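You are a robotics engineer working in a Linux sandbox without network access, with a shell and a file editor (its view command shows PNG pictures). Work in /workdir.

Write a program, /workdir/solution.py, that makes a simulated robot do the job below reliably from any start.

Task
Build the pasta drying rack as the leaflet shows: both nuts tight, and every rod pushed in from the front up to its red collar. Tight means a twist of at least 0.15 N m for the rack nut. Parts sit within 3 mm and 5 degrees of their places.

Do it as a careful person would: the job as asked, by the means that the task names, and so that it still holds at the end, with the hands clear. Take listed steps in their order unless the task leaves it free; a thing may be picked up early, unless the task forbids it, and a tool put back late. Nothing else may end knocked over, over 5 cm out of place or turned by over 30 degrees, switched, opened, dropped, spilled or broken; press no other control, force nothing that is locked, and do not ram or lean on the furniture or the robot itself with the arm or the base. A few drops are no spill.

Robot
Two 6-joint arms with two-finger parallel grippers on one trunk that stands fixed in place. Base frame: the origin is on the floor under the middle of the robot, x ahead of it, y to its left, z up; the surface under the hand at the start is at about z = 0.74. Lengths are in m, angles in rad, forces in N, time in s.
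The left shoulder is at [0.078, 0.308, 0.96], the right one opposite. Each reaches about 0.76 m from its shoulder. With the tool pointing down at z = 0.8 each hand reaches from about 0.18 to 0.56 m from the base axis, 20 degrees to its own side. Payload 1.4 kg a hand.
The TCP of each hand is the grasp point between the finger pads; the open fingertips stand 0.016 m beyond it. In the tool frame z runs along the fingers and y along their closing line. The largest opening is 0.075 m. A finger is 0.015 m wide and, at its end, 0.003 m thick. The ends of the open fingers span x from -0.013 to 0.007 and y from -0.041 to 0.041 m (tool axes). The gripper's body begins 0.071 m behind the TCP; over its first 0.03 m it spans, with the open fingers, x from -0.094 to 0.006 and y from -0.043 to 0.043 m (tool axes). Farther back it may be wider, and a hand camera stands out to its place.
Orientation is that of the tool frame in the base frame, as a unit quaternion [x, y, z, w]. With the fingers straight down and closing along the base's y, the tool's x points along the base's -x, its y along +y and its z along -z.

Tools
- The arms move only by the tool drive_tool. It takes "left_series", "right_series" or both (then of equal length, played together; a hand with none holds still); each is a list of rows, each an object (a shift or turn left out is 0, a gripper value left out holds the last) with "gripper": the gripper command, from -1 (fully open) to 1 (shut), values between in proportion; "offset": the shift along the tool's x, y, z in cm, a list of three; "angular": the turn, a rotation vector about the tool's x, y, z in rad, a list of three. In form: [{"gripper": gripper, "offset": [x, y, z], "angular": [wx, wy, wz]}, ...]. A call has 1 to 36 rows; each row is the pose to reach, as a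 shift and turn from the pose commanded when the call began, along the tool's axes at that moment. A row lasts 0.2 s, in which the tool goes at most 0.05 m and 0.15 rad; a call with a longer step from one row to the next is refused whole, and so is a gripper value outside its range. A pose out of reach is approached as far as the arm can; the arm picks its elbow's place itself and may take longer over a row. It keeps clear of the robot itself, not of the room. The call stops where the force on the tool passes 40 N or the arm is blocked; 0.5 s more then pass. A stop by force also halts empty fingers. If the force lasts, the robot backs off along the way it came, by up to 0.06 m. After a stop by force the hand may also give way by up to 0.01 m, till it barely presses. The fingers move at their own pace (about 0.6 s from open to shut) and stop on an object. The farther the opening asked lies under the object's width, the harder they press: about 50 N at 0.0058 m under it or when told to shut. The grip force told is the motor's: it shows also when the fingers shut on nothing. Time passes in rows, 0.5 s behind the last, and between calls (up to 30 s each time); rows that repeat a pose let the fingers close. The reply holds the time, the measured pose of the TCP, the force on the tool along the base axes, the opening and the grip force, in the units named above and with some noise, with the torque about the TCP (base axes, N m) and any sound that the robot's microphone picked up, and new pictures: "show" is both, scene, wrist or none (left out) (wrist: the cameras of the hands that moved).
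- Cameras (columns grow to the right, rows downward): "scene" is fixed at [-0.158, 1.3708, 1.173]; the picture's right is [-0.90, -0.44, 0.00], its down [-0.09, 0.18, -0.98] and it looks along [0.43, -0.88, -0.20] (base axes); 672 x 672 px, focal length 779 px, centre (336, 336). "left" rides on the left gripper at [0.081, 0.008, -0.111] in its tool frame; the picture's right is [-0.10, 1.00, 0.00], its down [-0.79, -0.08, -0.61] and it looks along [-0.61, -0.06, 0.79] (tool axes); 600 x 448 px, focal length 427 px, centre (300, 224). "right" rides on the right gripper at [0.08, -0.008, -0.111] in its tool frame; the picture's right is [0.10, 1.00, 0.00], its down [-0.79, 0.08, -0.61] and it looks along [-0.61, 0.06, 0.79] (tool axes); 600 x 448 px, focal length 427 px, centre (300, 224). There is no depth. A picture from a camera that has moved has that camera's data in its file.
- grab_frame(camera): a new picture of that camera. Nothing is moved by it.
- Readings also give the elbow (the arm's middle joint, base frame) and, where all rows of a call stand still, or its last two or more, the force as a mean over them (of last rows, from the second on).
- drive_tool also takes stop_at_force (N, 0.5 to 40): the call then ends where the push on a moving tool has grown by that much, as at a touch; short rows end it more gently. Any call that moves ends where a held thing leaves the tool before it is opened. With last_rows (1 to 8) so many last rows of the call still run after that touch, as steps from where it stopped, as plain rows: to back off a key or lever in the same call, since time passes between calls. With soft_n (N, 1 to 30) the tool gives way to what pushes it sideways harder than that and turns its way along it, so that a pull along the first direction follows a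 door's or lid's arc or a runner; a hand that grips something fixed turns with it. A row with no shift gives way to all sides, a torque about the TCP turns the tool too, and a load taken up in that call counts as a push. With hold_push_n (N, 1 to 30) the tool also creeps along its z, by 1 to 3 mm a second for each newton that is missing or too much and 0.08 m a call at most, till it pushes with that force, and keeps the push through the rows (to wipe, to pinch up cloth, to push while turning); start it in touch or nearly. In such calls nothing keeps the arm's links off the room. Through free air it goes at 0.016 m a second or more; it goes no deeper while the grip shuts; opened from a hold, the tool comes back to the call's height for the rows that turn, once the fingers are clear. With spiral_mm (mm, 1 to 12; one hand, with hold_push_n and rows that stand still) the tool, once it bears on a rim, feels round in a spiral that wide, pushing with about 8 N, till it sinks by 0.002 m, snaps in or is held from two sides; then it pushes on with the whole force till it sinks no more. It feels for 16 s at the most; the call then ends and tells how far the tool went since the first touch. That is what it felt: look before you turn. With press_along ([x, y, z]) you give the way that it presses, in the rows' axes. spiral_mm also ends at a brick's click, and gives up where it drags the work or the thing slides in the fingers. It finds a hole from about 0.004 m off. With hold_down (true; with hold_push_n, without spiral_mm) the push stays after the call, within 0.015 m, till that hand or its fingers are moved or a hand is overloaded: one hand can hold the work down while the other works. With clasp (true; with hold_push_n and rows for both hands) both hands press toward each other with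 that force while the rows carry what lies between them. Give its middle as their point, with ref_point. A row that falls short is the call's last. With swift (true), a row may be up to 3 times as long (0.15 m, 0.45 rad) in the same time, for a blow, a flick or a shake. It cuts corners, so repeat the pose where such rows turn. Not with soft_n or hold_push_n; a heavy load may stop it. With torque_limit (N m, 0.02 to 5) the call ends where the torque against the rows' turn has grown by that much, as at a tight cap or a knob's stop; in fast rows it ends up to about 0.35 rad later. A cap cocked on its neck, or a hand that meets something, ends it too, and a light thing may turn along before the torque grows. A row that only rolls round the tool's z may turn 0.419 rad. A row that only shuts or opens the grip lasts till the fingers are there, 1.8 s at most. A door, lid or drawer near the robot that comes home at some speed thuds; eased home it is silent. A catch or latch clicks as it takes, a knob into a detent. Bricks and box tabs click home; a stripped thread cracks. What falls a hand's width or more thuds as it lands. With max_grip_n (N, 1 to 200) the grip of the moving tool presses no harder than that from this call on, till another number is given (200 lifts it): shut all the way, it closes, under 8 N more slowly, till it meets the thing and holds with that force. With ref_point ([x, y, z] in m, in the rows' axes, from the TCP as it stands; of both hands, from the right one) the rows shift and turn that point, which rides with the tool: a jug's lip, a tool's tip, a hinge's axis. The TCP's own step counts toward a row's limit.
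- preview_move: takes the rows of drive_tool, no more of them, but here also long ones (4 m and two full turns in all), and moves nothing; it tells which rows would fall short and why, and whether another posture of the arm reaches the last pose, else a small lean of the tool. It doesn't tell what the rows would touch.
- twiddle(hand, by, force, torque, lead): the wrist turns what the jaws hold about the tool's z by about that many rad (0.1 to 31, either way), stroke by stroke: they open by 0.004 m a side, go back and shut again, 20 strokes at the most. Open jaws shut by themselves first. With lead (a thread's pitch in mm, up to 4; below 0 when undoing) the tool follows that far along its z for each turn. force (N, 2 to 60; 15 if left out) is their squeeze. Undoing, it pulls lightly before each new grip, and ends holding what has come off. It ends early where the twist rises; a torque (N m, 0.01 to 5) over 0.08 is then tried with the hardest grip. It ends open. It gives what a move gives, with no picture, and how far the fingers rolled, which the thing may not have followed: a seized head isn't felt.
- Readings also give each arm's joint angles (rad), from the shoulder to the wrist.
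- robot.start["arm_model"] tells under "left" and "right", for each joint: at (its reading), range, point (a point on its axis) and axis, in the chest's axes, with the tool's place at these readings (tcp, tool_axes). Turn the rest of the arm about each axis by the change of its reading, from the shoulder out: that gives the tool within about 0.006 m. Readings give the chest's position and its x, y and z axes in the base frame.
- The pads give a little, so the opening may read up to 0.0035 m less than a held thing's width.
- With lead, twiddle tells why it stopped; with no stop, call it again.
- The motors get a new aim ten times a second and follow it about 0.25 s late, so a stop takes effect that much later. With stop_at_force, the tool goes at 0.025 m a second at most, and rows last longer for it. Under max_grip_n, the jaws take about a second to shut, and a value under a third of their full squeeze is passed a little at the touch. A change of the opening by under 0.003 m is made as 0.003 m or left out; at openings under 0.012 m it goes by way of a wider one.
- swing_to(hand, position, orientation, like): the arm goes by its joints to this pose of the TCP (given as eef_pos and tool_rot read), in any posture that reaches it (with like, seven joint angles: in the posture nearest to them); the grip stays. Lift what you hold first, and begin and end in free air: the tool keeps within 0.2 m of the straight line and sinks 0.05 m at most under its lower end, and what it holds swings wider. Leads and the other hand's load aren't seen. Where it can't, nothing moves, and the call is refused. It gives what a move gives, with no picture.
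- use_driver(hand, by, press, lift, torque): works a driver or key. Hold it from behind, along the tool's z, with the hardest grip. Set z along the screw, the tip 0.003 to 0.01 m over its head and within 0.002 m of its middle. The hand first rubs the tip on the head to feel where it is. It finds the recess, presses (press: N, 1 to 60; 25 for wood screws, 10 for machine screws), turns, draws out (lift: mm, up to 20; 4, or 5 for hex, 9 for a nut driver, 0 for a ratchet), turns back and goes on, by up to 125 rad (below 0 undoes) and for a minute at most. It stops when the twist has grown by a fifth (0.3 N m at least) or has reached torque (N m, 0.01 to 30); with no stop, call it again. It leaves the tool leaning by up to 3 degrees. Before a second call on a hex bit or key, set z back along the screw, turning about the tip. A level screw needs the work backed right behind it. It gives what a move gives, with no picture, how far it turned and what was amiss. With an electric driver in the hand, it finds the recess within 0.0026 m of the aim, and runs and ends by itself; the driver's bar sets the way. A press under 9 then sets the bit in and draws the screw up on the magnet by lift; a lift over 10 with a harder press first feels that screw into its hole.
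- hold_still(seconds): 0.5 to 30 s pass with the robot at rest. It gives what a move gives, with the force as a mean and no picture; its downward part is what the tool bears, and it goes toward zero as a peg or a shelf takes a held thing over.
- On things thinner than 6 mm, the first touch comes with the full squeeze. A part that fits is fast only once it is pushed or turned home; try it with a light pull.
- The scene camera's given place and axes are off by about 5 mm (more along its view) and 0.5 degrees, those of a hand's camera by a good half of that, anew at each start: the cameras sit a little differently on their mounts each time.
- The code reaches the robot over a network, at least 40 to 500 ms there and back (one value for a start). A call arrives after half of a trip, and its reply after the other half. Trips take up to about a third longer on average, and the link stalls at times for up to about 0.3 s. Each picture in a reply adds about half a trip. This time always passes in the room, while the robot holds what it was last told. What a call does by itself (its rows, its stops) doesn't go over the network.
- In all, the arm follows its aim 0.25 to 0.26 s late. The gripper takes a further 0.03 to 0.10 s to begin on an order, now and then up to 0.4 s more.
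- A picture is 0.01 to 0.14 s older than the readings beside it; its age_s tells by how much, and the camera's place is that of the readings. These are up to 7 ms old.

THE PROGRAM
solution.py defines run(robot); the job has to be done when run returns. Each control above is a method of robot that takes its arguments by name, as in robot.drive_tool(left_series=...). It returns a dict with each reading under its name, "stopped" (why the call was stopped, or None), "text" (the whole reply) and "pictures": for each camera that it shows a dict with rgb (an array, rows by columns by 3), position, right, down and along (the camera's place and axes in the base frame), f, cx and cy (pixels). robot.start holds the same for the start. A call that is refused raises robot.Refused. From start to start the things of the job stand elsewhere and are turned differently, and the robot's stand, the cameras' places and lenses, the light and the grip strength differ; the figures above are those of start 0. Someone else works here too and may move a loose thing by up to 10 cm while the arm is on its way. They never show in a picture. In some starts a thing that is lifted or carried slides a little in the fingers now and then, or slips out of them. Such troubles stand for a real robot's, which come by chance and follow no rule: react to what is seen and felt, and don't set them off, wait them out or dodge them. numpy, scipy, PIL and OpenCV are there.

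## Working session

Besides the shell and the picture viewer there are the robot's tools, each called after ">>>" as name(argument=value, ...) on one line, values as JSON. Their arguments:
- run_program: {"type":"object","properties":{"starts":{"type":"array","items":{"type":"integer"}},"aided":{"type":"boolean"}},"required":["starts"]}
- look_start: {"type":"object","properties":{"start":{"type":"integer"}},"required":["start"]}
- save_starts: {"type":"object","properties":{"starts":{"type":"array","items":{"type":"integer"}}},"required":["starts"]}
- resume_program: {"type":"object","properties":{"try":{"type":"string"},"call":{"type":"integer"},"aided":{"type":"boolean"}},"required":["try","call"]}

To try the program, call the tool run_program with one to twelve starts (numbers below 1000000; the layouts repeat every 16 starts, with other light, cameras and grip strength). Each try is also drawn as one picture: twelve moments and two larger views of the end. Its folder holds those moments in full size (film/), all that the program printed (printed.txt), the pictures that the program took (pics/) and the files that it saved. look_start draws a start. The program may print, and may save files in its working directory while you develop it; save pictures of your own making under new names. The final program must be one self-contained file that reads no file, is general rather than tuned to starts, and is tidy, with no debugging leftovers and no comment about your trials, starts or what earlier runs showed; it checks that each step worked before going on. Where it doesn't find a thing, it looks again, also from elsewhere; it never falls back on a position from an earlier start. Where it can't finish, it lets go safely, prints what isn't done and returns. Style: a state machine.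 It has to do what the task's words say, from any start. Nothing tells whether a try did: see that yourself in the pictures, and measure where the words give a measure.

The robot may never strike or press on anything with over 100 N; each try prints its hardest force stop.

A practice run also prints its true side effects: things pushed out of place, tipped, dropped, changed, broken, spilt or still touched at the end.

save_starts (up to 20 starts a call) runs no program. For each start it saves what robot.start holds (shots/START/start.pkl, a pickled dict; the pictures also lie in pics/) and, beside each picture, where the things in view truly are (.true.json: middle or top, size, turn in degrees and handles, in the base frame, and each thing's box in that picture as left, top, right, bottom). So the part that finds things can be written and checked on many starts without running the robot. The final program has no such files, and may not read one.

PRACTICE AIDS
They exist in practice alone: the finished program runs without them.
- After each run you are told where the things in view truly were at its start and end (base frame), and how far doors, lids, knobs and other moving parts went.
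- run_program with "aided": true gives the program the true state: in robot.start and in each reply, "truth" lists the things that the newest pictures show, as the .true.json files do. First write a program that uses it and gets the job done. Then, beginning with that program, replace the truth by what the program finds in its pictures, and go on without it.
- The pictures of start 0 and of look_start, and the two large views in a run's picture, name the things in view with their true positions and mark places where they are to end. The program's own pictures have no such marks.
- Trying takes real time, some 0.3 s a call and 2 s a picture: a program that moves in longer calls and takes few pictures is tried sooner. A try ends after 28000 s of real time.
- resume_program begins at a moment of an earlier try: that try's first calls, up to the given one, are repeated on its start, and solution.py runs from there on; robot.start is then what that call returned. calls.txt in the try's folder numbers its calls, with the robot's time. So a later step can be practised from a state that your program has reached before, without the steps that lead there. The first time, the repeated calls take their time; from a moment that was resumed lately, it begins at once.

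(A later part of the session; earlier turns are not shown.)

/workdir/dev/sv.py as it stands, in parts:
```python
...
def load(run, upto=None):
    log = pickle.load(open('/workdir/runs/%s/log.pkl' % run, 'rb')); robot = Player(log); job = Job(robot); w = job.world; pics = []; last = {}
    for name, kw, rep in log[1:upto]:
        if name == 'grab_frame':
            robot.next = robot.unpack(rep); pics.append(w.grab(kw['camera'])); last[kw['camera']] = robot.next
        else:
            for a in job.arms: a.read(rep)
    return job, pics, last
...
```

```bash
cd /workdir; sed -n 290,487p src/70_job.py; cat dev/build.sh dev/hooks.py dev/lg.sh dev/lp.py
```

```text
    def stroke(self, arm, grip, least, post):
        """Cost and headings of the widest easy clockwise stroke of a hand about a post's stud, or None."""
        seat, space = self.nut_seat(post), self.room(arm, grip.opening, ignore=self.nuts)
        yaws = heading(seat[:3, 3] - arm.points[0]) + np.arange(60, -61, -15) * DEG
        tools = [seat @ pose(rotation=turn(yaw * EZ)) @ grip.frame for yaw in yaws]
        found = [self.reach(space, [tool, shifted(tool, 0.035 * EZ)], least - 0.003) for tool in tools]
        return cheapest((max(one[0] for one in found[first:last + 1]) + 6 / (last - first), yaws[first:last + 1])
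                        for first, last in itertools.combinations(range(len(yaws)), 2)
                        if last - first > 1 and all(found[first:last + 1]))

    def fit_nut(self):
        world = self.world
        post = max((post for post in self.posts if not any(nut.parent is post for nut in self.nuts)),
                   key=lambda post: world.where(post)[1, 3])
        nut = self.choose(self.nuts, lambda place: -place[1])
        arm, (_, yaws) = self.fetch(nut, lambda *choice: self.stroke(*choice, post))

        def goal(height, yaw=yaws[0]):
            return self.nut_seat(post) @ pose(height * EZ, turn(yaw * EZ)) @ inverse(nut.frame)

        def miss():
            return norm((world.where(nut) - self.nut_seat(post))[:2, 3])

        postures = [arm.solve(goal(0.03))] + [arm.solve(goal(0, yaw)) for yaw in yaws[::2]]
        tip = self.nut_seat(post)[:3, 3] + STUD_FREE * EZ
        self.present(arm, post, postures, [tip + 0.006 * EZ], 10, [-arm.sign * EY - 0.3 * EX, -EX])
        for _ in range(3):
            self.line_up(arm, lambda: goal(STUD_FREE + 0.004), tip, miss, 0.001)
            left = self.feed(arm, goal(0), -EZ, tip, 2.5, 0.004)
            dbg('nut left', mm(left), mm(miss()))
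            if left < THREAD + 0.0025 and miss() < 0.004:
                break
            self.track(arm.partner.side, {nut: SLIDE * 3, self.base: NUDGED * 3})
        else:
            raise Setback("the nut does not go over the stud")
        self.glide(arm, *(goal(left, yaw) for yaw in yaws[1:]), pace=0.7, push=-2 * EZ)
        off = self.release(arm, shifted(self.nut_seat(post), THREAD * EZ), [0.001, 0.001, 0.002, 0.01, 0.01, 0], post,
                           shifted(arm.tool(), 0.028 * EZ))
        if norm(off[:2]) > 0.003 or off[2] > 0.004:
            world.put(nut, world.where(nut), SLIDE)
            raise Setback("the nut does not sit on the stud")

    def tighten(self):
        """Turns a nut stroke by stroke in a light grip, which slips when it is down, and then wrings it."""
        nut = next(nut for nut in self.nuts if nut.parent in self.posts and not nut.placed)
        post, gap = nut.parent, np.clip(nut.frame[2, 3] - POST_LENGTH - BEAM_SIZE[2], 0, THREAD)
        option = cheapest((grip.cost + way[0] + self.whim(), arm, grip, way[1]) for arm in self.arms
                          for grip in grips_of("nut") for way in [self.stroke(arm, grip, 0.003, post)] if way)
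        if option is None:
            raise Setback("neither arm can turn the nut")
        _, arm, grip, yaws = option
        dbg('tighten', arm.side, dg(np.arccos(-grip.frame[2, 2])), dg(yaws), 'gap', mm(gap))

        def goal(yaw, height=0.0005):
            return self.nut_seat(post) @ pose((max(0, gap) + height) * EZ, turn(yaw * EZ)) @ grip.frame

        def yaw_now():
            middle = yaws.mean()
            return middle + difference(arm.tool(), goal(middle))[5]

        def regrip(yaw, force):
            arm.set_fingers(2 * NUT_RADIUS + 0.008)
            self.glide(arm, *map(goal, np.linspace(yaw_now(), yaw, 9)), pace=1.3)
            if norm(difference(goal(yaw), arm.tool())[:3]) > 0.002:
                arm.settle(goal(yaw), close=0.0015, square=0.03, tries=2)
            if abs(arm.set_fingers(0, force) - 2 * NUT_RADIUS) > 0.004:
                raise Setback("the %s hand lost the nut" % arm.side)

        postures = [arm.solve(goal(yaws[-1], 0.028))] + [arm.solve(goal(yaw)) for yaw in yaws[::2]]
        self.make_room(arm, postures)
        self.go(arm, postures[0], grip.opening)
        self.confirm(arm, nut)
        arm.grip, arm.retreat = grip, arm.tool()
        self.glide(arm, goal(yaws[-1]), pace=0.4)
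        for count in itertools.count(1):
            regrip(yaws[0], 14)
            self.glide(arm, *map(goal, yaws[1:]), pace=1.1, push=-1.5 * EZ)
            gap -= PITCH * (yaws[0] - yaw_now()) / (2 * np.pi)
            dbg('stroke', count, 'gap', mm(gap), mm(difference(arm.tool(), goal(yaws[-1]))[:3]), mm(arm.opening), arm.torque[2])
            if arm.torque[2] > 0.15 or gap < -0.5 * PITCH:
                regrip(yaws[len(yaws) // 2 - 1], 200)
                if self.wring(arm, goal, yaw_now):
                    break
                gap -= PITCH / 12
            if gap < -4 * PITCH:
                raise Setback("the nut does not get tight")
            if count % 5 == 0:
                self.world.put(nut, shifted(self.nut_seat(post), max(0, gap) * EZ), SLIDE * [1, 1, 3, 1, 1, 0], post)
                self.track(arm.side, {self.base: NUDGED})
        self.world.put(nut, self.nut_seat(post), SLIDE * [1, 1, 7, 1, 1, 0], post)
        self.let_go(arm, shifted(arm.tool(), 0.028 * EZ))
        self.track(arm.side, {self.beam: SLIDE / 2, self.base: NUDGED})
        nut.placed = True

    @staticmethod
    def wring(arm, goal, yaw_now):
        """Twists the nut in the hand with well over the torque that is asked for. Returns whether it withstood."""
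        first, twist, torques = yaw_now(), 0.4, [0, 0]
        while twist < 1.25 and torques[-1] < 0.42 and first - yaw_now() < 30 * DEG:
            before = yaw_now()
            arm.lean(arm.solve(goal(before), arm.joints), 0 * EZ, rows=4, twist=-twist)
            torques.append(arm.torque[2])
            dbg('   wring', twist, dg(before - yaw_now()), arm.torque[2])
            twist += 0.1 * (before - yaw_now() < 1.5 * DEG)
        arm.lean(arm.solve(goal(yaw_now()), arm.joints), 0 * EZ)
        return twist > 1.25 or torques[-1] >= 0.42 or min(torques[-2:]) > 0.33

    # ---- rods

    def rod_seat(self, hole):
        return self.world.where(self.beam) @ pose(hole * EX, turn(-np.pi / 2 * EZ))

    def rod_way(self, arm, grip, least, rod, hole, out):
        seat, rolls = self.rod_seat(hole), [pose(rotation=turn(roll * DEG * EX)) for roll in (0, -15, 15, -30, 30)]
        return grip.frame[0, 3] < COLLAR_BACK and self.seating(arm, grip, least, rod, seat, -out * seat[:3, 0], rolls)

    def fit_rod(self):
        """The holes are filled from the ends inward, each with the rod that lies farthest to its side."""
        world = self.world
        holes = [hole for hole in HOLES if not any(rod.placed and abs(rod.frame[0, 3] - hole) < 0.01 for rod in self.rods)]
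        side = next((arm.sign for arm in self.arms if self.held(arm)), -1 if holes[0] < 0.01 else 1)
        rod = self.choose(self.rods, lambda place: -side * place[1] + 0.1 * self.whim())
        hole = min(holes, key=lambda hole: -side * hole + 0.03 * self.whim())
        arm, (_, postures, roll) = self.fetch(rod, lambda *choice: self.rod_way(*choice, rod, hole, ROD_STROKE + 0.012))
        dbg('rod', hole, arm.side, 'roll', dg(rotvec(roll[:3, :3])[0]))

        def goal(out):
            return self.rod_seat(hole) @ pose(-out * EX) @ roll @ inverse(rod.frame)

        def miss():
            return norm(apply(inverse(self.rod_seat(hole)) @ world.where(rod), ROD_HALF * EX)[1:])

        mouth = apply(self.rod_seat(hole), -(BEAM_SIZE[1] / 2 + 0.004) * EX)
        self.present(arm, self.beam, postures, [mouth], 30, [-arm.sign * EY - 0.5 * EX, -EX])
        self.line_up(arm, lambda: goal(ROD_STROKE + 0.004), mouth, miss, 0.001)
        self.push_rod(arm, hole, goal, ROD_STROKE)

    def push_rod(self, arm, hole, goal, out):
        """Slides the held rod up to its collar. The frame gives way to the least push, which shows a rod that catches."""
        world, rod = self.world, self.held(arm)
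        for stage, allowed in ((ROD_STROKE - 0.009, 0.0045), (0.095, 0.007), (0.05, 0.007), (0.008, 0.007)):
            if stage < out:
                self.glide(arm, goal(stage), pace=0.3)
                beam = world.probe(arm.partner.side, self.beam, [0, 0, 0, 0.03, 0, 0], self.socket(0))
                sway = -(inverse(world.where(self.beam)) @ beam)[1, 3]
                dbg('stage', mm(stage), 'sway', mm(sway), mm((inverse(self.rod_seat(hole)) @ world.where(rod))[:3, 3]))
                if sway > allowed:
                    raise Setback("the rod catches in its hole")
        self.glide(arm, goal(-0.001), pace=0.3)
        arm.settle(goal(-0.002), close=0.001, square=0.03, tries=3)
        self.feel_hold(arm)
        dbg('home', mm((inverse(self.rod_seat(hole)) @ world.where(rod))[:3, 3]))
        off = self.release(arm, self.rod_seat(hole), [0.003, 0.0004, 0.0004, 0, 0.012, 0.012], self.beam)
        rod.placed = off[0] > -0.0015

    def press_rod(self):
        """Takes a rod that stands out of its hole by its near end and pushes it home."""
        world = self.world
        rod = next(rod for rod in self.rods if rod.parent is self.beam and not rod.placed)
        hole, out = HOLES[np.abs(HOLES - rod.frame[0, 3]).argmin()], rod.frame[1, 3]
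        option = cheapest((grip.cost + way[0] + self.whim(), arm, grip, way[2]) for arm in self.arms
                          for grip in grips_of("rod") for way in [self.rod_way(arm, grip, 0.001, rod, hole, -0.001)] if way)
        if option is None:
            raise Setback("neither arm reaches a rod that stands out")
        _, arm, grip, roll = option
        self.grasp(arm, rod, grip, roll)
        arm.retreat = arm.tool()
        self.push_rod(arm, hole, lambda out: self.rod_seat(hole) @ pose(-out * EX) @ roll @ inverse(rod.frame), out)
        if not rod.placed:
            raise Setback("a rod does not go in up to its collar")

    # ---- the last look

    def check(self):
        """Looks the rack over, and takes up again whatever is not home."""
        world = self.world
        counts = {part: np.zeros(2) for part in self.rods + self.nuts}
        for part in counts:
            world.loosen(part, [0.002, 0, 0, 0, 0.005, 0.005] if part.kind == "rod" else [0, 0, 0.001, 0, 0, 0], world.where(part))
        for arm in self.arms:
            self.park(arm.partner)
            for place, elevation in ((0.04, 55), (0.13, 50), (HALF_SPAN, 10)):
                if self.watch(arm, apply(world.where(self.beam), (arm.sign * place, 0.02, 0.01)), elevation=elevation):
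                    for part, count in counts.items():
                        count += part.matched, part.expected
        for part, (matched, expected) in counts.items():
            out = part.frame[1, 3] if part.kind == "rod" else part.frame[2, 3] - POST_LENGTH - BEAM_SIZE[2]
            dbg('check', part.kind, matched, expected, mm(out))
            part.placed = out < 0.002
            if matched < 0.3 * expected:
                world.forget(part)
        self.checked = all(part.placed for part in counts)
        if not self.checked:
            raise Setback("a part is not home")


def run(robot):
    Job(robot).run()
#!/bin/bash
# build.sh final | dev [extra files]
cd /workdir
if [ "$1" = final ]; then cat src/*.py > solution.py; else shift; cat src/*.py dev/devwrap.py "$@" > solution.py; fi
python3 -m py_compile solution.py && wc -l solution.py

_update = World.update
_PICN = [0]
def draw_fit(world, picture, S=1):
    im = cv2.resize(np.clip(picture.image, 0, 255).astype(np.uint8), None, fx=S, fy=S, interpolation=cv2.INTER_CUBIC)
    cs, _ = cv2.findContours((picture.depth < 5).astype(np.uint8), cv2.RETR_LIST, cv2.CHAIN_APPROX_SIMPLE)
    cv2.drawContours(im, [c * S for c in cs], -1, (0, 120, 255), 1)
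    frames = {part: world.where(part) for part in world.known()}
    for part in world.known():
        for pixels, depths, normals, shape, _ in world.edge_points(picture, part, frames):
            off, sc = picture.find_edges(pixels, depths, normals, shape, np.full(len(pixels), 3))
            for u, ok in zip(pixels, ((sc > 0.2) & (np.abs(off) < 1.5)).any(1)):
                cv2.circle(im, tuple(np.round(((u + 0.5) * S - 0.5) * 16).astype(int).tolist()), int(10 * S), (0, 255, 0) if ok else (255, 0, 255), -1, cv2.LINE_AA, 4)
    return im
def _upd(self, picture):
    before = picture.frame.copy(); t0 = time.process_time()
    _update(self, picture)
    d = difference(picture.frame, before)
    agg = {}
    for p in self.known():
        if p.expected: agg.setdefault(p.kind, []).append('%d/%d' % (p.matched, p.expected))
    _PICN[0] += 1
    dbg('  pic %d c%d %s jump %s %s %.1fs' % (_PICN[0], self.robot.n, picture.camera, mm(d[:3]), dg(d[3:]), time.process_time() - t0), ' '.join(k + ':' + ','.join(v) for k, v in agg.items()))
    os.makedirs('fit', exist_ok=True); cv2.imwrite('fit/%03d.jpg' % _PICN[0], draw_fit(self, picture)[..., ::-1], [cv2.IMWRITE_JPEG_QUALITY, 92])
World.update = _upd
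def truth_report(job, kinds=None):
    names = {'base': 'rack base', 'beam': 'rack beam', 'post': 'rack post', 'nut': 'rack nut', 'rod': 'drying rod', 'rest': 'post rest'}
    tr = job.robot.last.get('truth', [])
    for p in job.world.known():
        if kinds and p.kind not in kinds: continue
        T = job.world.where(p); c = apply(T, {'post': (0, 0, 0.104), 'nut': (0, 0, 0.01)}.get(p.kind, (0, 0, 0)))
        cand = [t for t in tr if t['name'] == names[p.kind]]
        if cand:
            t = min(cand, key=lambda t: norm(c - t['centre']))
            dbg('   truth', p.kind, t['centre'], t['yaw'], t['tilt'], 'est-true', mm(c - t['centre']), 'yaw', dg(heading(T[:3, 0])))
        else: dbg('   est', p.kind, c)

_upd0 = World.update
def _upd2(self, picture):
    _upd0(self, picture)
    names = {'base': 'rack base', 'beam': 'rack beam', 'post': 'rack post', 'nut': 'rack nut', 'rod': 'drying rod', 'rest': 'post rest'}
    tr = self.robot.last.get('truth', [])
    base = self.all('base')[0]; tb = [t for t in tr if t['name'] == 'rack base']
    if tb and base.frame is not None: self._gauge = self.where(base)[:3, 3] - tb[0]['centre']
    for p in self.known():
        if isinstance(p.parent, Arm):
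            c = apply(self.where(p), {'post': (0, 0, 0.104), 'nut': (0, 0, 0.01)}.get(p.kind, (0, 0, 0))) - getattr(self, '_gauge', 0)
            cand = [t for t in tr if t['name'] == names[p.kind]]
            if cand:
                t = min(cand, key=lambda t: norm(c - t['centre']))
                dbg('      held', p.kind, 'est-true', mm(c - t['centre']), 'true', t['centre'], t['yaw'], t['tilt'], 'inhand', mm(p.frame[:3, 3]), dg(rotvec(p.frame[:3, :3] @ p.parent.grip.frame[:3, :3])))
World.update = _upd2
#!/bin/bash
# lg.sh run_start from_call to_call : dbg lines between state markers
awk -v a=$2 -v b=$3 '/^=====/{n=$4} {if (n>=a && n<b) print}' runs/$1/dbg.txt | cut -c1-${4:-170}
import pickle, sys, numpy as np
np.set_printoptions(precision=3, suppress=True, linewidth=170)
L = pickle.load(open('/workdir/runs/%s/log.pkl' % sys.argv[1], 'rb')); side = sys.argv[4]
for i in range(int(sys.argv[2]), int(sys.argv[3]) + 1):
    n, kw, r = L[i]
    if n == 'grab_frame':
        print(i, 'pic', kw['camera'], [(t['centre'], t['yaw'], t['tilt']) for t in r.get('truth', []) if len(sys.argv) > 5 and sys.argv[5] in t['name']])
    else: print(i, [k[0] + str(len(v)) for k, v in kw.items() if 'series' in k], r[side + '_eef_pos'], 'F', r[side + '_ft_force'], 'T', r[side + '_ft_torque'], 'w', r[side + '_grip_width'], np.array(r[side + '_joint angles'])[[0,1,3,4,5,6]], r['stopped'] or '')
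```

```bash
cd /workdir; cat dev/devwrap.py dev/xl.py | head -150; grep ===== runs/021_start37/dbg.txt | head -40; dev/lg.sh 021_start37 542 622 200
```

```text
# ---------------------------------------------------------------- DEV ONLY
import pickle, os, sys, traceback, time
np.set_printoptions(precision=4, suppress=True, linewidth=170)
_LOG = []
def dbg(*a):
    with open('dbg.txt', 'a') as f: print(*a, file=f)
def mm(v): return (np.asarray(v) * 1000).round(1)
def dg(v): return np.degrees(v).round(2)
class Rec:
    def __init__(s, r):
        s._r = r; s.Refused = r.Refused; s.start = r.start; s.n = 0; s.clock = r.start['clock']; s.last = r.start; s.truth = {}
        _LOG.append(('start', None, s._pack(r.start)))
    def _pack(s, rep):
        for t in rep.get('truth', []): s.truth.setdefault(t['name'], [])
        out = dict(rep)
        out['pictures'] = {c: dict(p, rgb=cv2.imencode('.jpg', p['rgb'], [cv2.IMWRITE_JPEG_QUALITY, 97, cv2.IMWRITE_JPEG_SAMPLING_FACTOR, cv2.IMWRITE_JPEG_SAMPLING_FACTOR_444])[1]) for c, p in rep.get('pictures', {}).items()}
        return out
    def __getattr__(s, name):
        if name.startswith('_'): raise AttributeError(name)
        def f(**kw):
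            rep = getattr(s._r, name)(**kw); s.n += 1; s.last = rep; s.clock = rep.get('clock', s.clock)
            _LOG.append((name, kw, s._pack(rep)))
            head = rep['text'].split('clock:')[0].strip()
            if name != 'grab_frame' and (rep.get('stopped') or head or 'sound' in rep['text']):
                dbg('   [call %d %s t=%s] stopped=%s | %s | %s' % (s.n, name, rep.get('clock'), rep.get('stopped'), head, [l for l in rep['text'].split('\n') if 'sound' in l]))
            return rep
        return f
    def __getstate__(s): return {'n': s.n}
    def __setstate__(s, d): s.__dict__.update(d)
def dump_job(job, name):
    class P(pickle.Pickler):
        def reducer_override(self, o):
            if isinstance(o, type) and o.__name__ in globals() and globals()[o.__name__] is o: return getattr, (_NS(), o.__name__)
            if isinstance(o, _NS): return __import__, ('_solns',)
            return NotImplemented
    with open('%s.job' % name, 'wb') as f: P(f).dump(job)
class _NS: pass
def load_job(path, robot):
    import types
    m = types.ModuleType('_solns'); m.__dict__.update(globals()); sys.modules['_solns'] = m
    job = pickle.load(open(path, 'rb')); robot.n = job.robot.n
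    job.robot = job.world.robot = robot
    for side, arm in job.world.arms.items(): arm.robot = robot; arm.errors = job.world.state[job.world.blocks[side]]
    for p in job.world.parts: q = Part(p.kind, p.block); p.shapes, p.solids, p.cloud = q.shapes, q.solids, q.cloud
    return job
_run = globals().get('run')
def run(robot):
    r = Rec(robot); t0 = time.time()
    try: (globals().get('dev_main') or (resume_main if robot.start['clock'] > 1 else _run))(r)
    except Exception: dbg(traceback.format_exc()); print(traceback.format_exc()[-120:])
    finally:
        pickle.dump(_LOG, open('log.pkl', 'wb')); dbg('real s', round(time.time() - t0), 'calls', r.n)

def aim_camera(arm, target, azimuth, elevation, distance, below=10):
    """tool pose that puts the camera at azimuth/elevation (deg) from target"""
    way = np.array([np.cos(azimuth * DEG) * np.cos(elevation * DEG), np.sin(azimuth * DEG) * np.cos(elevation * DEG), np.sin(elevation * DEG)])
    axes = hand_axes(azimuth * DEG + np.pi, (90 - elevation + below - 37.7) * DEG)
    return pose(np.array(target) + distance * way - axes @ arm.camera_seat()[:3, 3], axes)
def watch(job, arm, target, azimuth, elevation=20, distance=0.22, below=10):
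    best = None
    for da in (0, -10, 10, -20, 20, -35, 35, -50, 50):
        for de in (0, 10, -10, 20):
            for dd in (0, 0.04, 0.08, 0.13):
                q = arm.solve(aim_camera(arm, target, azimuth + da, elevation + de, distance + dd, below))
                cost = abs(da) / 20 + abs(de) / 15 + dd / 0.04
                if q is not None and (best is None or cost < best[0]) and Space(job.world, arm).gap(q) > 0.02: best = cost, q, (da, de, dd)
    dbg('watch', best and best[2])
    job.go(arm, best[1]); return job.world.look(arm.side)
def hold(job, arm, part, spread=(0.001, 0.001, 0.001, 0.02, 0.02, 0.02)):
    job.world.put(part, job.world.where(part), np.array(spread), arm)
def tr(job, name):
    for t in job.robot.last.get('truth', []):
        if name in t['name']: dbg('   T', {k: v for k, v in t.items() if k not in ('box', 'size')})
def st(arm, tag=''):
    T = arm.tool(); dbg(tag, 'c%d' % arm.robot.n, arm.side, 'tcp', mm(T[:3, 3]), 'lag', mm(arm.command - arm.joints), 'F', arm.force, 'T', arm.torque, 'open', mm(arm.opening))
def auto_job(robot):
    import glob
    for f in sorted(glob.glob('/workdir/runs/*/c*.job'), reverse=True):
        if f < '/workdir/runs/012': break
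        n = os.path.basename(f)[1:-4]
        for l in open(os.path.dirname(f) + '/calls.txt'):
            w = l.split()
            if w and w[0] == n and abs(float(w[1]) - robot.start['clock']) < 0.06:
                job = load_job(f, robot)
                if all(np.abs(np.array(robot.start[a.side + '_joint angles'])[a.live] - a.joints).max() < 0.01 for a in job.arms):
                    dbg('loaded', f); return job
    raise Exception('no job for clock %s' % robot.start['clock'])
def resume_main(robot):
    job = auto_job(robot)
    job.run(job._state)
===== SURVEY call 0 t 0.0
===== SHIFT call 39 t 72.2
===== POST call 57 t 128.0
===== POST call 115 t 208.0
===== BEAM call 153 t 332.6
===== NUT call 203 t 478.2
===== TIGHTEN call 262 t 612.9
===== NUT call 383 t 929.9
===== TIGHTEN call 424 t 1017.9
===== ROD call 542 t 1339.4
===== ROD call 579 t 1406.0
===== ROD call 622 t 1487.0
===== ROD call 661 t 1570.2
===== RECOVER call 702 t 1652.6
===== SEARCH call 703 t 1652.6
===== ROD call 706 t 1665.3
===== RECOVER call 749 t 1761.9
===== SEARCH call 750 t 1761.9
===== ROD call 781 t 1866.7
===== RECOVER call 781 t 1866.7
===== SEARCH call 782 t 1866.7
===== ROD call 785 t 1879.2
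===== RECOVER call 785 t 1879.2
===== ROD call 786 t 1879.2
===== RECOVER call 786 t 1879.2
===== ROD call 787 t 1879.2
===== RECOVER call 787 t 1879.2
===== ROD call 788 t 1879.2
===== ROD call 542 t 1339.4
pick rod right cost 1.67 [-42.   0.   5.] 30.0
  pic 88 c544 right jump [-0.8  0.1 -0.3] [0.04 0.23 0.01] 0.3s rod:65/70,43/46,61/63,79/83,57/64
confirm rod 79 83
  pic 89 c546 right jump [-0.  -0.  -0.1] [ 0.02  0.03 -0.05] 0.3s rod:54/61,38/41,55/58,77/84,48/57
confirm rod 77 84
grasp rod right width 8.6 miss [-1.2 -0.5 -0.3]
  pic 90 c551 right jump [0.2 0.3 0.1] [ 0.08 -0.07  0.08] 0.6s rod:61/70,32/55,58/76,32/34,37/55
      held rod est-true [0.6 0.4 1.5] true [0.403, -0.27, 0.806] -106.0 90 inhand [-32.5   0.4  25.8] [-0.16  0.12  0.13]
rod -0.152 right roll 0.0
  pic 91 c553 right jump [ 0.1  0.3 -0.1] [ 0.08 -0.04  0.11] 0.5s base:60/60 beam:72/74 rest:77/77 post:28/38 rod:78/82,70/74,71/78,25/34,81/86
      held rod est-true [-1.3  0.6  0.4] true [0.253, -0.011, 0.971] -90.0 90 inhand [-32.5   0.5  25.8] [-0.14  0.27  0.15]
  pic 92 c554 scene jump [ 0.  -0.1 -0.1] [-0. -0.  0.] 0.3s base:45/54 beam:41/49 rest:80/80 post:59/70,76/86 nut:20/23 rod:88/99,23/48,38/52,30/53,42/50,28/59,68/92,68/97,62/93
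      held rod est-true [-1.1  0.6  0.8] true [0.253, -0.011, 0.971] -90.0 90 inhand [-32.8   0.4  25.5] [-0.14  0.27  0.15]
doubts [1.8]
watch left off -17.85 rise 22 0.11
  pic 93 c556 left jump [-0.1  0.4  0. ] [0.1  0.   0.08] 0.2s beam:41/63 post:34/44 nut:23/23 rod:35/38,46/55,38/43,37/37,33/36
      held rod est-true [-0.   0.7  0.1] true [0.252, -0.011, 0.971] -90.0 91 inhand [-32.8   0.6  26.1] [-0.18  0.55  0.09]
doubts [1.1]
watch left off -81.29 rise 22 0.11
  pic 94 c558 left jump [-0.1 -0.1 -0. ] [-0.    0.02 -0.02] 0.2s beam:42/63 post:34/44 nut:25/26 rod:35/38,46/55,34/43,37/37,32/34
      held rod est-true [-0.   0.8  0.9] true [0.252, -0.011, 0.97] -90.0 91 inhand [-32.8   0.6  26.2] [-0.17  0.5   0.1 ]
  pic 95 c562 left jump [-0.1 -0.   0. ] [ 0.    0.01 -0.01] 0.2s beam:39/59 post:31/42 nut:27/27 rod:34/38,45/55,35/43,32/39,32/34
      held rod est-true [-0.1  0.9  0.4] true [0.259, -0.011, 0.971] -91.0 90 inhand [-32.8   0.6  26.3] [-0.17  0.47  0.1 ]
line up rod 0.2
  pic 96 c564 left jump [-0. -0.  0.] [-0.    0.01 -0.01] 0.7s beam:40/59 post:32/42 nut:26/27 rod:35/38,48/56,36/43,33/34,31/34
      held rod est-true [0.3 0.9 0.6] true [0.272, -0.011, 0.97] -90.0 90 inhand [-32.7   0.6  26.3] [-0.16  0.43  0.11]
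stage 126.0 sway 0.4 [-125.3    0.3   -0.8]
  pic 97 c566 left jump [-0.  -0.1  0. ] [-0.01  0.01 -0.02] 0.8s beam:38/59 post:31/42 nut:26/26 rod:34/38,44/55,35/43,39/41,30/32
      held rod est-true [-0.   1.2  0.5] true [0.302, -0.011, 0.97] -90.0 90 inhand [-32.7   0.6  26.2] [-0.17  0.43  0.11]
stage 95.0 sway 0.1 [-95.6   0.6  -0.8]
  pic 98 c568 left jump [-0.  -0.   0.1] [-0.01 -0.01 -0.01] 0.8s beam:34/58 post:32/42 nut:25/26 rod:35/38,46/55,38/43,49/51,29/32
      held rod est-true [-0.3  0.6 -0.2] true [0.346, -0.011, 0.971] -90.0 90 inhand [-32.7   0.7  26.4] [-0.15  0.33  0.14]
stage 50.0 sway -0.1 [-51.9   0.    0. ]
  pic 99 c570 left jump [ 0.  -0.   0.1] [-0.   -0.02 -0.01] 0.8s beam:35/58 post:31/42 nut:24/26 rod:35/38,48/55,36/44,65/70,30/32
      held rod est-true [0.1 0.9 0. ] true [0.388, -0.012, 0.97] -90.0 90 inhand [-32.7   0.7  26.4] [-0.16  0.32  0.13]
stage 8.0 sway -0.1 [-9.5 -0.6 -0.6]
home [ 1.6 -0.  -0.4]
  pic 100 c577 left jump [-0.   0.   0.2] [ 0.   -0.05  0.01] 0.4s beam:35/56 post:30/41 nut:26/26 rod:34/38,48/55,36/43,81/86,30/32
  pic 101 c578 right jump [-0.1  0.2 -0.2] [ 0.   -0.    0.14] 0.4s base:26/26 beam:81/87 rest:80/84 post:19/19 nut:11/15 rod:23/23,15/15,19/19,68/70,27/27
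  pic 102 c579 scene jump [ 0. -0. -0.] [ 0. -0.  0.] 0.4s base:43/54 beam:42/68 rest:80/80 post:72/84,73/86 nut:14/24,21/23 rod:86/99,24/48,39/52,28/53,49/74,27/59,69/92,68/97,62/93
released rod [198. 230.] [ 0.3 -0.1 -0.5] [ 0.   -0.39 -0.09]
===== ROD call 579 t 1406.0
pick rod right cost 1.33 [-42.   0.   5.] 30.0
  pic 103 c581 right jump [0.1 1.1 0.1] [0.26 0.   0.14] 0.2s rod:58/63,78/82,35/46,65/71
confirm rod 78 82
  pic 104 c583 right jump [ 0.   0.1 -0.1] [ 0.03  0.05 -0.08] 0.2s rod:52/57,79/84,35/40,48/61
confirm rod 79 84
grasp rod right width 9.0 miss [-1.8  1.   0.7]
  pic 105 c587 right jump [-0.3 -0.3 -0.2] [-0.07  0.12 -0.07] 0.6s rod:73/76,32/34,51/54,64/70
      held rod est-true [-0.4  1.6 -0.1] true [0.411, -0.239, 0.809] -105.0 90 inhand [-32.1   0.5  24.6] [0.12 0.33 0.11]
rod -0.11399999999999999 right roll 0.0
  pic 106 c590 right jump [ 0.1  0.2 -0.1] [ 0.05 -0.    0.09] 0.5s base:62/63 beam:79/83 rest:79/80 post:66/73,21/22 nut:1/1 rod:76/81,27/35,73/78,5/11,77/84
      held rod est-true [-1.8  0.3 -0.4] true [0.252, 0.029, 0.971] -90.0 90 inhand [-32.2   0.5  24.4] [ 0.02  0.32 -0.05]
  pic 107 c591 scene jump [ 0. -0. -0.] [ 0. -0.  0.] 0.3s base:45/54 beam:41/47 rest:80/80 post:60/70,77/86 nut:21/23 rod:88/99,34/47,36/49,34/53,15/27,27/59,68/92,69/97,61/93
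      held rod est-true [-1.5  0.2  0.3] true [0.252, 0.029, 0.971] -90.0 90 inhand [-32.8   0.4  24. ] [ 0.05  0.04 -0.  ]
doubts [1.8]
watch left off -1.57 rise 10 0.11
  pic 108 c593 left jump [-0.2  0.3  0.2] [ 0.12 -0.01  0.12] 0.4s beam:78/88 post:49/56 nut:20/29 rod:51/61,36/60,70/80,38/41,36/36
      held rod est-true [-0.5  0.2  0.6] true [0.251, 0.029, 0.97] -90.0 90 inhand [-32.8   0.4  24.2] [ 0.06 -0.12  0.02]
doubts [1.1]
watch left off -65.0 rise 10 0.11
  pic 109 c595 left jump [-0.1 -0.   0.1] [-0.   -0.03  0.  ] 0.2s beam:75/89 post:47/54 nut:24/31 rod:46/55,33/59,66/74,43/47,33/33
      held rod est-true [-0.4 -0.   0.5] true [0.251, 0.029, 0.97] -90.0 90 inhand [-33.    0.5  24.4] [ 0.06 -0.11  0.02]
  pic 110 c603 left jump [-0.1  0.   0. ] [ 0.   -0.01  0.01] 0.2s beam:77/89 post:48/54 nut:22/31 rod:45/55,42/67,65/75,40/46,32/33
      held rod est-true [-0.3  0.5  0.2] true [0.259, 0.026, 0.971] -90.0 90 inhand [-33.2   0.5  24.6] [ 0.07 -0.14  0.03]
line up rod 1.4
  pic 111 c605 left jump [-0.  0.  0.] [ 0.   -0.01  0.01] 0.2s beam:76/89 post:49/54 nut:21/31 rod:47/55,41/67,65/75,39/46,32/33
      held rod est-true [ 0.  -0.4  0.3] true [0.259, 0.028, 0.971] -90.0 90 inhand [-33.1   0.5  24.6] [ 0.07 -0.15  0.03]
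line up rod 0.2
  pic 112 c607 left jump [-0.  0.  0.] [0.   0.   0.01] 0.8s beam:78/88 post:49/54 nut:22/31 rod:45/54,41/63,65/74,41/47,33/33
      held rod est-true [-0.4  0.5  0.6] true [0.269, 0.027, 0.971] -90.0 91 inhand [-33.1   0.5  24.6] [ 0.07 -0.16  0.04]
stage 126.0 sway 2.1 [-129.3   -0.3    0.1]
  pic 113 c609 left jump [-0.1  0.1 -0. ] [0.02 0.02 0.02] 0.9s beam:77/88 post:48/54 nut:21/31 rod:45/55,43/65,68/75,35/40,33/33
      held rod est-true [-0.3  0.1  0.1] true [0.302, 0.027, 0.971] -90.0 91 inhand [-33.2   0.5  24.6] [ 0.06 -0.15  0.02]
stage 95.0 sway 0.1 [-96.3  -0.6  -0.3]
  pic 114 c611 left jump [-0.1  0.   0. ] [0.02 0.   0.01] 0.7s beam:75/88 post:47/54 nut:20/31 rod:44/55,34/54,67/75,34/39,32/33
      held rod est-true [0.4 0.1 0.3] true [0.346, 0.027, 0.97] -90.0 90 inhand [-33.2   0.5  24.6] [ 0.07 -0.19  0.04]
stage 50.0 sway -0.0 [-51.7  -0.6  -0.7]
  pic 115 c613 left jump [-0.1  0.1  0. ] [0.02 0.   0.02] 0.9s beam:69/84 post:44/51 nut:6/9 rod:43/55,35/56,68/75,24/26,32/33
      held rod est-true [ 0.7 -0.3 -0. ] true [0.387, 0.027, 0.97] -90.0 90 inhand [-33.2   0.5  24.6] [ 0.08 -0.21  0.05]
stage 8.0 sway 0.1 [-10.5  -1.   -0.9]
home [ 0.9 -1.1 -0.4]
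  pic 116 c620 left jump [-0.2  0.  -0. ] [0.02 0.03 0.01] 0.5s beam:75/88 post:49/54 nut:18/28 rod:45/55,50/74,66/75,36/43,31/33
  pic 117 c621 right jump [-0.2  0.4 -0.3] [ 0.02 -0.    0.14] 0.5s base:31/31 beam:81/91 rest:79/89 post:26/26 nut:19/26 rod:23/23,69/71,19/19,31/41,27/27
  pic 118 c622 scene jump [ 0. -0. -0.] [ 0. -0. -0.] 0.4s base:43/54 beam:41/64 rest:80/80 post:75/84,76/86 nut:6/13,27/30 rod:85/99,35/48,27/61,35/53,19/32,27/60,70/92,68/97,63/93
released rod [146. 206.] [ 0.4  0.  -0.2] [-0.   -0.3  -0.02]
```

```bash
cd /workdir; cat > dev/tt.py <<'EOF'
import pickle, sys, numpy as np
L = pickle.load(open('/workdir/runs/%s/log.pkl' % sys.argv[1], 'rb')); name = sys.argv[4]; zmin = float(sys.argv[5]) if len(sys.argv) > 5 else 0
for i in range(int(sys.argv[2]), min(len(L), int(sys.argv[3]) + 1)):
    n, kw, r = L[i]
    if n == 'grab_frame':
        print(i, kw['camera'][0], ' '.join('%s:%s/%s/%s' % (t['name'].split()[-1], str(t['centre']).replace(' ', ''), t['yaw'], t['tilt']) for t in r.get('truth', []) if any(k in t['name'] for k in name.split(',')) and t['centre'][2] > zmin))
EOF
python3 dev/tt.py 021_start37 570 705 rod,beam 0.85; dev/lg.sh 021_start37 661 703 200 | grep -v "^  pic"
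```

```text
570 l beam:[0.399,0.141,0.97]/-90.0/180 rod:[0.388,-0.012,0.97]/-90.0/90
577 l beam:[0.399,0.141,0.97]/-90.0/180 rod:[0.398,-0.011,0.97]/-90.0/90
578 r beam:[0.399,0.141,0.97]/-90.0/180 rod:[0.398,-0.011,0.97]/-90.0/90
579 s beam:[0.399,0.141,0.97]/-90.0/180 rod:[0.398,-0.011,0.97]/-90.0/90
581 r beam:[0.399,0.141,0.97]/-90.0/180 rod:[0.398,-0.011,0.97]/-90.0/90
583 r beam:[0.399,0.141,0.97]/-90.0/180 rod:[0.398,-0.011,0.97]/-90.0/90
587 r beam:[0.399,0.141,0.97]/-90.0/180 rod:[0.398,-0.011,0.97]/-90.0/90
590 r beam:[0.399,0.141,0.97]/-90.0/180 rod:[0.252,0.029,0.971]/-90.0/90 rod:[0.398,-0.011,0.97]/-90.0/90
591 s beam:[0.399,0.141,0.97]/-90.0/180 rod:[0.252,0.029,0.971]/-90.0/90 rod:[0.398,-0.011,0.97]/-90.0/90
593 l beam:[0.399,0.141,0.97]/-90.0/180 rod:[0.251,0.029,0.97]/-90.0/90 rod:[0.398,-0.011,0.97]/-90.0/90
595 l beam:[0.399,0.141,0.97]/-90.0/180 rod:[0.251,0.029,0.97]/-90.0/90 rod:[0.398,-0.011,0.97]/-90.0/90
603 l beam:[0.399,0.141,0.97]/-90.0/180 rod:[0.259,0.026,0.971]/-90.0/90 rod:[0.398,-0.011,0.97]/-90.0/90
605 l beam:[0.399,0.141,0.97]/-90.0/180 rod:[0.259,0.028,0.971]/-90.0/90 rod:[0.398,-0.011,0.97]/-90.0/90
607 l beam:[0.4,0.141,0.97]/-90.0/179 rod:[0.269,0.027,0.971]/-90.0/91 rod:[0.4,-0.011,0.97]/-90.0/91
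609 l beam:[0.399,0.141,0.97]/-90.0/180 rod:[0.302,0.027,0.971]/-90.0/91 rod:[0.398,-0.011,0.97]/-90.0/90
611 l beam:[0.398,0.141,0.97]/-90.0/180 rod:[0.346,0.027,0.97]/-90.0/90 rod:[0.398,-0.011,0.97]/-90.0/90
613 l beam:[0.398,0.141,0.97]/-90.0/180 rod:[0.387,0.027,0.97]/-90.0/90 rod:[0.398,-0.011,0.97]/-90.0/90
620 l beam:[0.399,0.141,0.97]/-90.0/180 rod:[0.398,0.027,0.97]/-90.0/90 rod:[0.398,-0.011,0.97]/-90.0/90
621 r beam:[0.399,0.141,0.97]/-90.0/180 rod:[0.398,0.027,0.97]/-90.0/90 rod:[0.398,-0.011,0.97]/-90.0/90
622 s beam:[0.399,0.141,0.97]/-90.0/180 rod:[0.398,0.027,0.97]/-90.0/90 rod:[0.398,-0.011,0.97]/-90.0/90
625 l beam:[0.399,0.141,0.97]/-90.0/180 rod:[0.398,0.027,0.97]/-90.0/90 rod:[0.398,-0.011,0.97]/-90.0/90
627 l beam:[0.399,0.141,0.97]/-90.0/180 rod:[0.398,0.027,0.97]/-90.0/90 rod:[0.398,-0.011,0.97]/-90.0/90
634 l beam:[0.399,0.141,0.97]/-90.0/180 rod:[0.398,0.027,0.97]/-90.0/90 rod:[0.398,-0.011,0.97]/-90.0/90
636 l beam:[0.399,0.141,0.97]/-90.0/180 rod:[0.248,0.064,0.969]/-91.0/91 rod:[0.398,0.027,0.97]/-90.0/90 rod:[0.398,-0.011,0.97]/-90.0/90
637 s beam:[0.399,0.141,0.97]/-90.0/180 rod:[0.248,0.063,0.969]/-91.0/91 rod:[0.398,0.027,0.97]/-90.0/90 rod:[0.398,-0.011,0.97]/-90.0/90
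639 r beam:[0.399,0.141,0.97]/-90.0/180 rod:[0.248,0.063,0.97]/-91.0/90 rod:[0.398,0.027,0.97]/-90.0/90 rod:[0.398,-0.011,0.97]/-90.0/90
641 r beam:[0.399,0.141,0.97]/-90.0/180 rod:[0.249,0.063,0.97]/-91.0/90 rod:[0.398,0.027,0.97]/-90.0/90 rod:[0.398,-0.011,0.97]/-90.0/90
645 r beam:[0.399,0.141,0.97]/-90.0/180 rod:[0.261,0.066,0.971]/-90.0/90 rod:[0.398,0.027,0.97]/-90.0/90 rod:[0.398,-0.011,0.97]/-90.0/90
647 r beam:[0.399,0.141,0.97]/-90.0/180 rod:[0.274,0.065,0.97]/-90.0/90 rod:[0.398,0.027,0.97]/-90.0/90 rod:[0.398,-0.011,0.97]/-90.0/90
649 r beam:[0.398,0.141,0.97]/-90.0/180 rod:[0.305,0.065,0.97]/-90.0/90 rod:[0.398,0.027,0.97]/-90.0/90 rod:[0.398,-0.011,0.97]/-90.0/90
651 r beam:[0.398,0.141,0.97]/-90.0/180 rod:[0.347,0.065,0.97]/-90.0/90 rod:[0.398,0.027,0.97]/-90.0/90 rod:[0.398,-0.011,0.97]/-90.0/90
653 r beam:[0.399,0.141,0.97]/-90.0/180 rod:[0.389,0.065,0.97]/-90.0/90 rod:[0.398,0.027,0.97]/-90.0/90 rod:[0.398,-0.011,0.97]/-90.0/90
659 r beam:[0.399,0.141,0.97]/-90.0/180 rod:[0.398,0.065,0.97]/-90.0/90 rod:[0.398,0.027,0.97]/-90.0/90 rod:[0.398,-0.011,0.97]/-90.0/90
660 l beam:[0.399,0.141,0.97]/-90.0/180 rod:[0.398,0.065,0.97]/-90.0/90 rod:[0.398,0.027,0.97]/-90.0/90 rod:[0.398,-0.011,0.97]/-90.0/90
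661 s beam:[0.399,0.141,0.97]/-90.0/180 rod:[0.398,0.065,0.97]/-90.0/90 rod:[0.398,0.027,0.97]/-90.0/90 rod:[0.398,-0.011,0.97]/-90.0/90
664 l beam:[0.399,0.141,0.97]/-90.0/180 rod:[0.398,0.065,0.97]/-90.0/90 rod:[0.398,0.027,0.97]/-90.0/90 rod:[0.398,-0.011,0.97]/-90.0/90
666 l beam:[0.399,0.141,0.97]/-90.0/180 rod:[0.398,0.065,0.97]/-90.0/90 rod:[0.398,0.027,0.97]/-90.0/90 rod:[0.398,-0.011,0.97]/-90.0/90
673 l beam:[0.398,0.141,0.97]/-90.0/180 rod:[0.398,0.065,0.97]/-90.0/90 rod:[0.398,0.027,0.97]/-90.0/90 rod:[0.398,-0.011,0.97]/-90.0/90
675 l beam:[0.398,0.141,0.97]/-90.0/180 rod:[0.25,0.102,0.97]/-90.0/91 rod:[0.398,0.065,0.97]/-90.0/90 rod:[0.398,0.027,0.97]/-90.0/90 rod:[0.398,-0.011,0.97]/-90.0/90
676 s beam:[0.398,0.141,0.97]/-90.0/180 rod:[0.25,0.102,0.97]/-90.0/91 rod:[0.398,0.065,0.97]/-90.0/90 rod:[0.398,0.027,0.97]/-90.0/90 rod:[0.398,-0.011,0.97]/-90.0/90
678 r beam:[0.398,0.141,0.97]/-90.0/180 rod:[0.25,0.102,0.969]/-90.0/91 rod:[0.398,0.065,0.97]/-90.0/90 rod:[0.398,0.027,0.97]/-90.0/90 rod:[0.398,-0.011,0.97]/-90.0/90
680 r beam:[0.398,0.141,0.97]/-90.0/180 rod:[0.25,0.103,0.969]/-90.0/91 rod:[0.398,0.065,0.97]/-90.0/90 rod:[0.398,0.027,0.97]/-90.0/90 rod:[0.398,-0.011,0.97]/-90.0/90
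685 r beam:[0.398,0.141,0.97]/-90.0/180 rod:[0.26,0.104,0.97]/-90.0/90 rod:[0.398,0.065,0.97]/-90.0/90 rod:[0.398,0.027,0.97]/-90.0/90 rod:[0.398,-0.011,0.97]/-90.0/90
687 r beam:[0.401,0.141,0.97]/-90.0/179 rod:[0.269,0.104,0.969]/-91.0/90 rod:[0.401,0.065,0.97]/-90.0/91 rod:[0.401,0.027,0.97]/-90.0/91 rod:[0.4,-0.011,0.97]/-90.0/91
689 r beam:[0.431,0.141,0.973]/-90.0/172 rod:[0.298,0.104,0.971]/-91.0/88 rod:[0.43,0.065,0.973]/-89.0/98 rod:[0.43,0.027,0.973]/-89.0/98 rod:[0.43,-0.012,0.973]/-92.0/98
691 r beam:[0.471,0.14,0.972]/-90.0/162 rod:[0.343,0.103,0.971]/-91.0/87 rod:[0.47,0.064,0.972]/-88.0/108 rod:[0.469,0.026,0.972]/-88.0/108 rod:[0.469,-0.012,0.972]/-93.0/108
693 r beam:[0.51,0.14,0.966]/-90.0/152 rod:[0.382,0.103,0.969]/-91.0/88 rod:[0.509,0.064,0.966]/-86.0/118 rod:[0.509,0.026,0.966]/-86.0/118 rod:[0.509,-0.012,0.966]/-94.0/118
700 r beam:[0.398,0.141,0.97]/-90.0/180 rod:[0.367,0.065,0.969]/-91.0/88 rod:[0.386,0.027,0.97]/-90.0/88 rod:[0.385,-0.011,0.97]/-89.0/89
701 l beam:[0.398,0.141,0.97]/-90.0/180 rod:[0.367,0.065,0.969]/-91.0/88 rod:[0.386,0.027,0.97]/-90.0/88 rod:[0.385,-0.011,0.97]/-89.0/89
702 s beam:[0.398,0.141,0.97]/-90.0/180 rod:[0.367,0.065,0.969]/-91.0/88 rod:[0.386,0.027,0.97]/-90.0/88 rod:[0.385,-0.011,0.97]/-89.0/89
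703 s beam:[0.398,0.141,0.97]/-90.0/180 rod:[0.367,0.065,0.969]/-91.0/88 rod:[0.386,0.027,0.97]/-90.0/88 rod:[0.385,-0.011,0.97]/-89.0/89
704 s beam:[0.398,0.141,0.97]/-90.0/180 rod:[0.367,0.065,0.969]/-91.0/88 rod:[0.386,0.027,0.97]/-90.0/88 rod:[0.385,-0.011,0.97]/-89.0/89
===== ROD call 661 t 1570.2
pick rod left cost 0.29 [-42.   0.   5.] 30.0
confirm rod 78 82
confirm rod 77 81
grasp rod left width 9.0 miss [ 0.3 -0.6 -0.1]
      held rod est-true [1.1 1.6 0.3] true [0.428, -0.176, 0.801] -106.0 91 inhand [-34.3  -1.1  25.3] [ 0.06 -0.15  0.13]
rod -0.038 left roll 0.0
      held rod est-true [0.5 0.  1. ] true [0.25, 0.102, 0.97] -90.0 91 inhand [-34.5  -1.1  25.1] [ 0.13 -0.07  0.25]
      held rod est-true [0.  0.  1.1] true [0.25, 0.102, 0.97] -90.0 91 inhand [-34.   -1.1  24.8] [ 0.13 -0.05  0.25]
doubts [1.4]
watch right off 25.36 rise 22 0.11
      held rod est-true [ 0.  -0.   1.4] true [0.25, 0.102, 0.969] -90.0 91 inhand [-33.7  -1.3  25. ] [0.18 0.17 0.34]
doubts [0.9]
watch right off 88.8 rise 22 0.11
      held rod est-true [ 0.  -0.9  1.1] true [0.25, 0.103, 0.969] -90.0 91 inhand [-33.7  -1.3  25.1] [0.18 0.19 0.34]
      held rod est-true [-0.9 -0.2  1.3] true [0.26, 0.104, 0.97] -90.0 90 inhand [-33.6  -1.4  25.2] [0.18 0.21 0.35]
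line up rod 0.5
      held rod est-true [-0.6 -0.3  1.1] true [0.269, 0.104, 0.969] -91.0 90 inhand [-33.7  -1.3  25.1] [0.18 0.21 0.35]
stage 126.0 sway 2.7 [-129.7    0.3   -1.5]
      held rod est-true [ 1.8 -0.5  4. ] true [0.298, 0.104, 0.971] -91.0 88 inhand [-33.7  -1.3  25.1] [0.19 0.24 0.36]
stage 95.0 sway -5.2 [-100.2    0.2   -1.4]
      held rod est-true [ 6.2 -1.1 12.5] true [0.343, 0.103, 0.971] -91.0 87 inhand [-33.6  -1.4  25.1] [0.19 0.23 0.35]
stage 50.0 sway 0.4 [-54.8  -0.3  -0.7]
      held rod est-true [11.1 -0.3 20.4] true [0.382, 0.103, 0.969] -91.0 88 inhand [-33.7  -1.4  25.1] [0.19 0.24 0.36]
stage 8.0 sway -1.5 [-15.9   0.6  -2.6]
home [-0.6  0.2 -4.4]
released rod [ 10. 227.] [0. 0. 0.] [-0.    0.12  0.03]
!!!!! SETBACK ROD the rod did not stay in its place call 702
===== RECOVER call 702 t 1652.6
```

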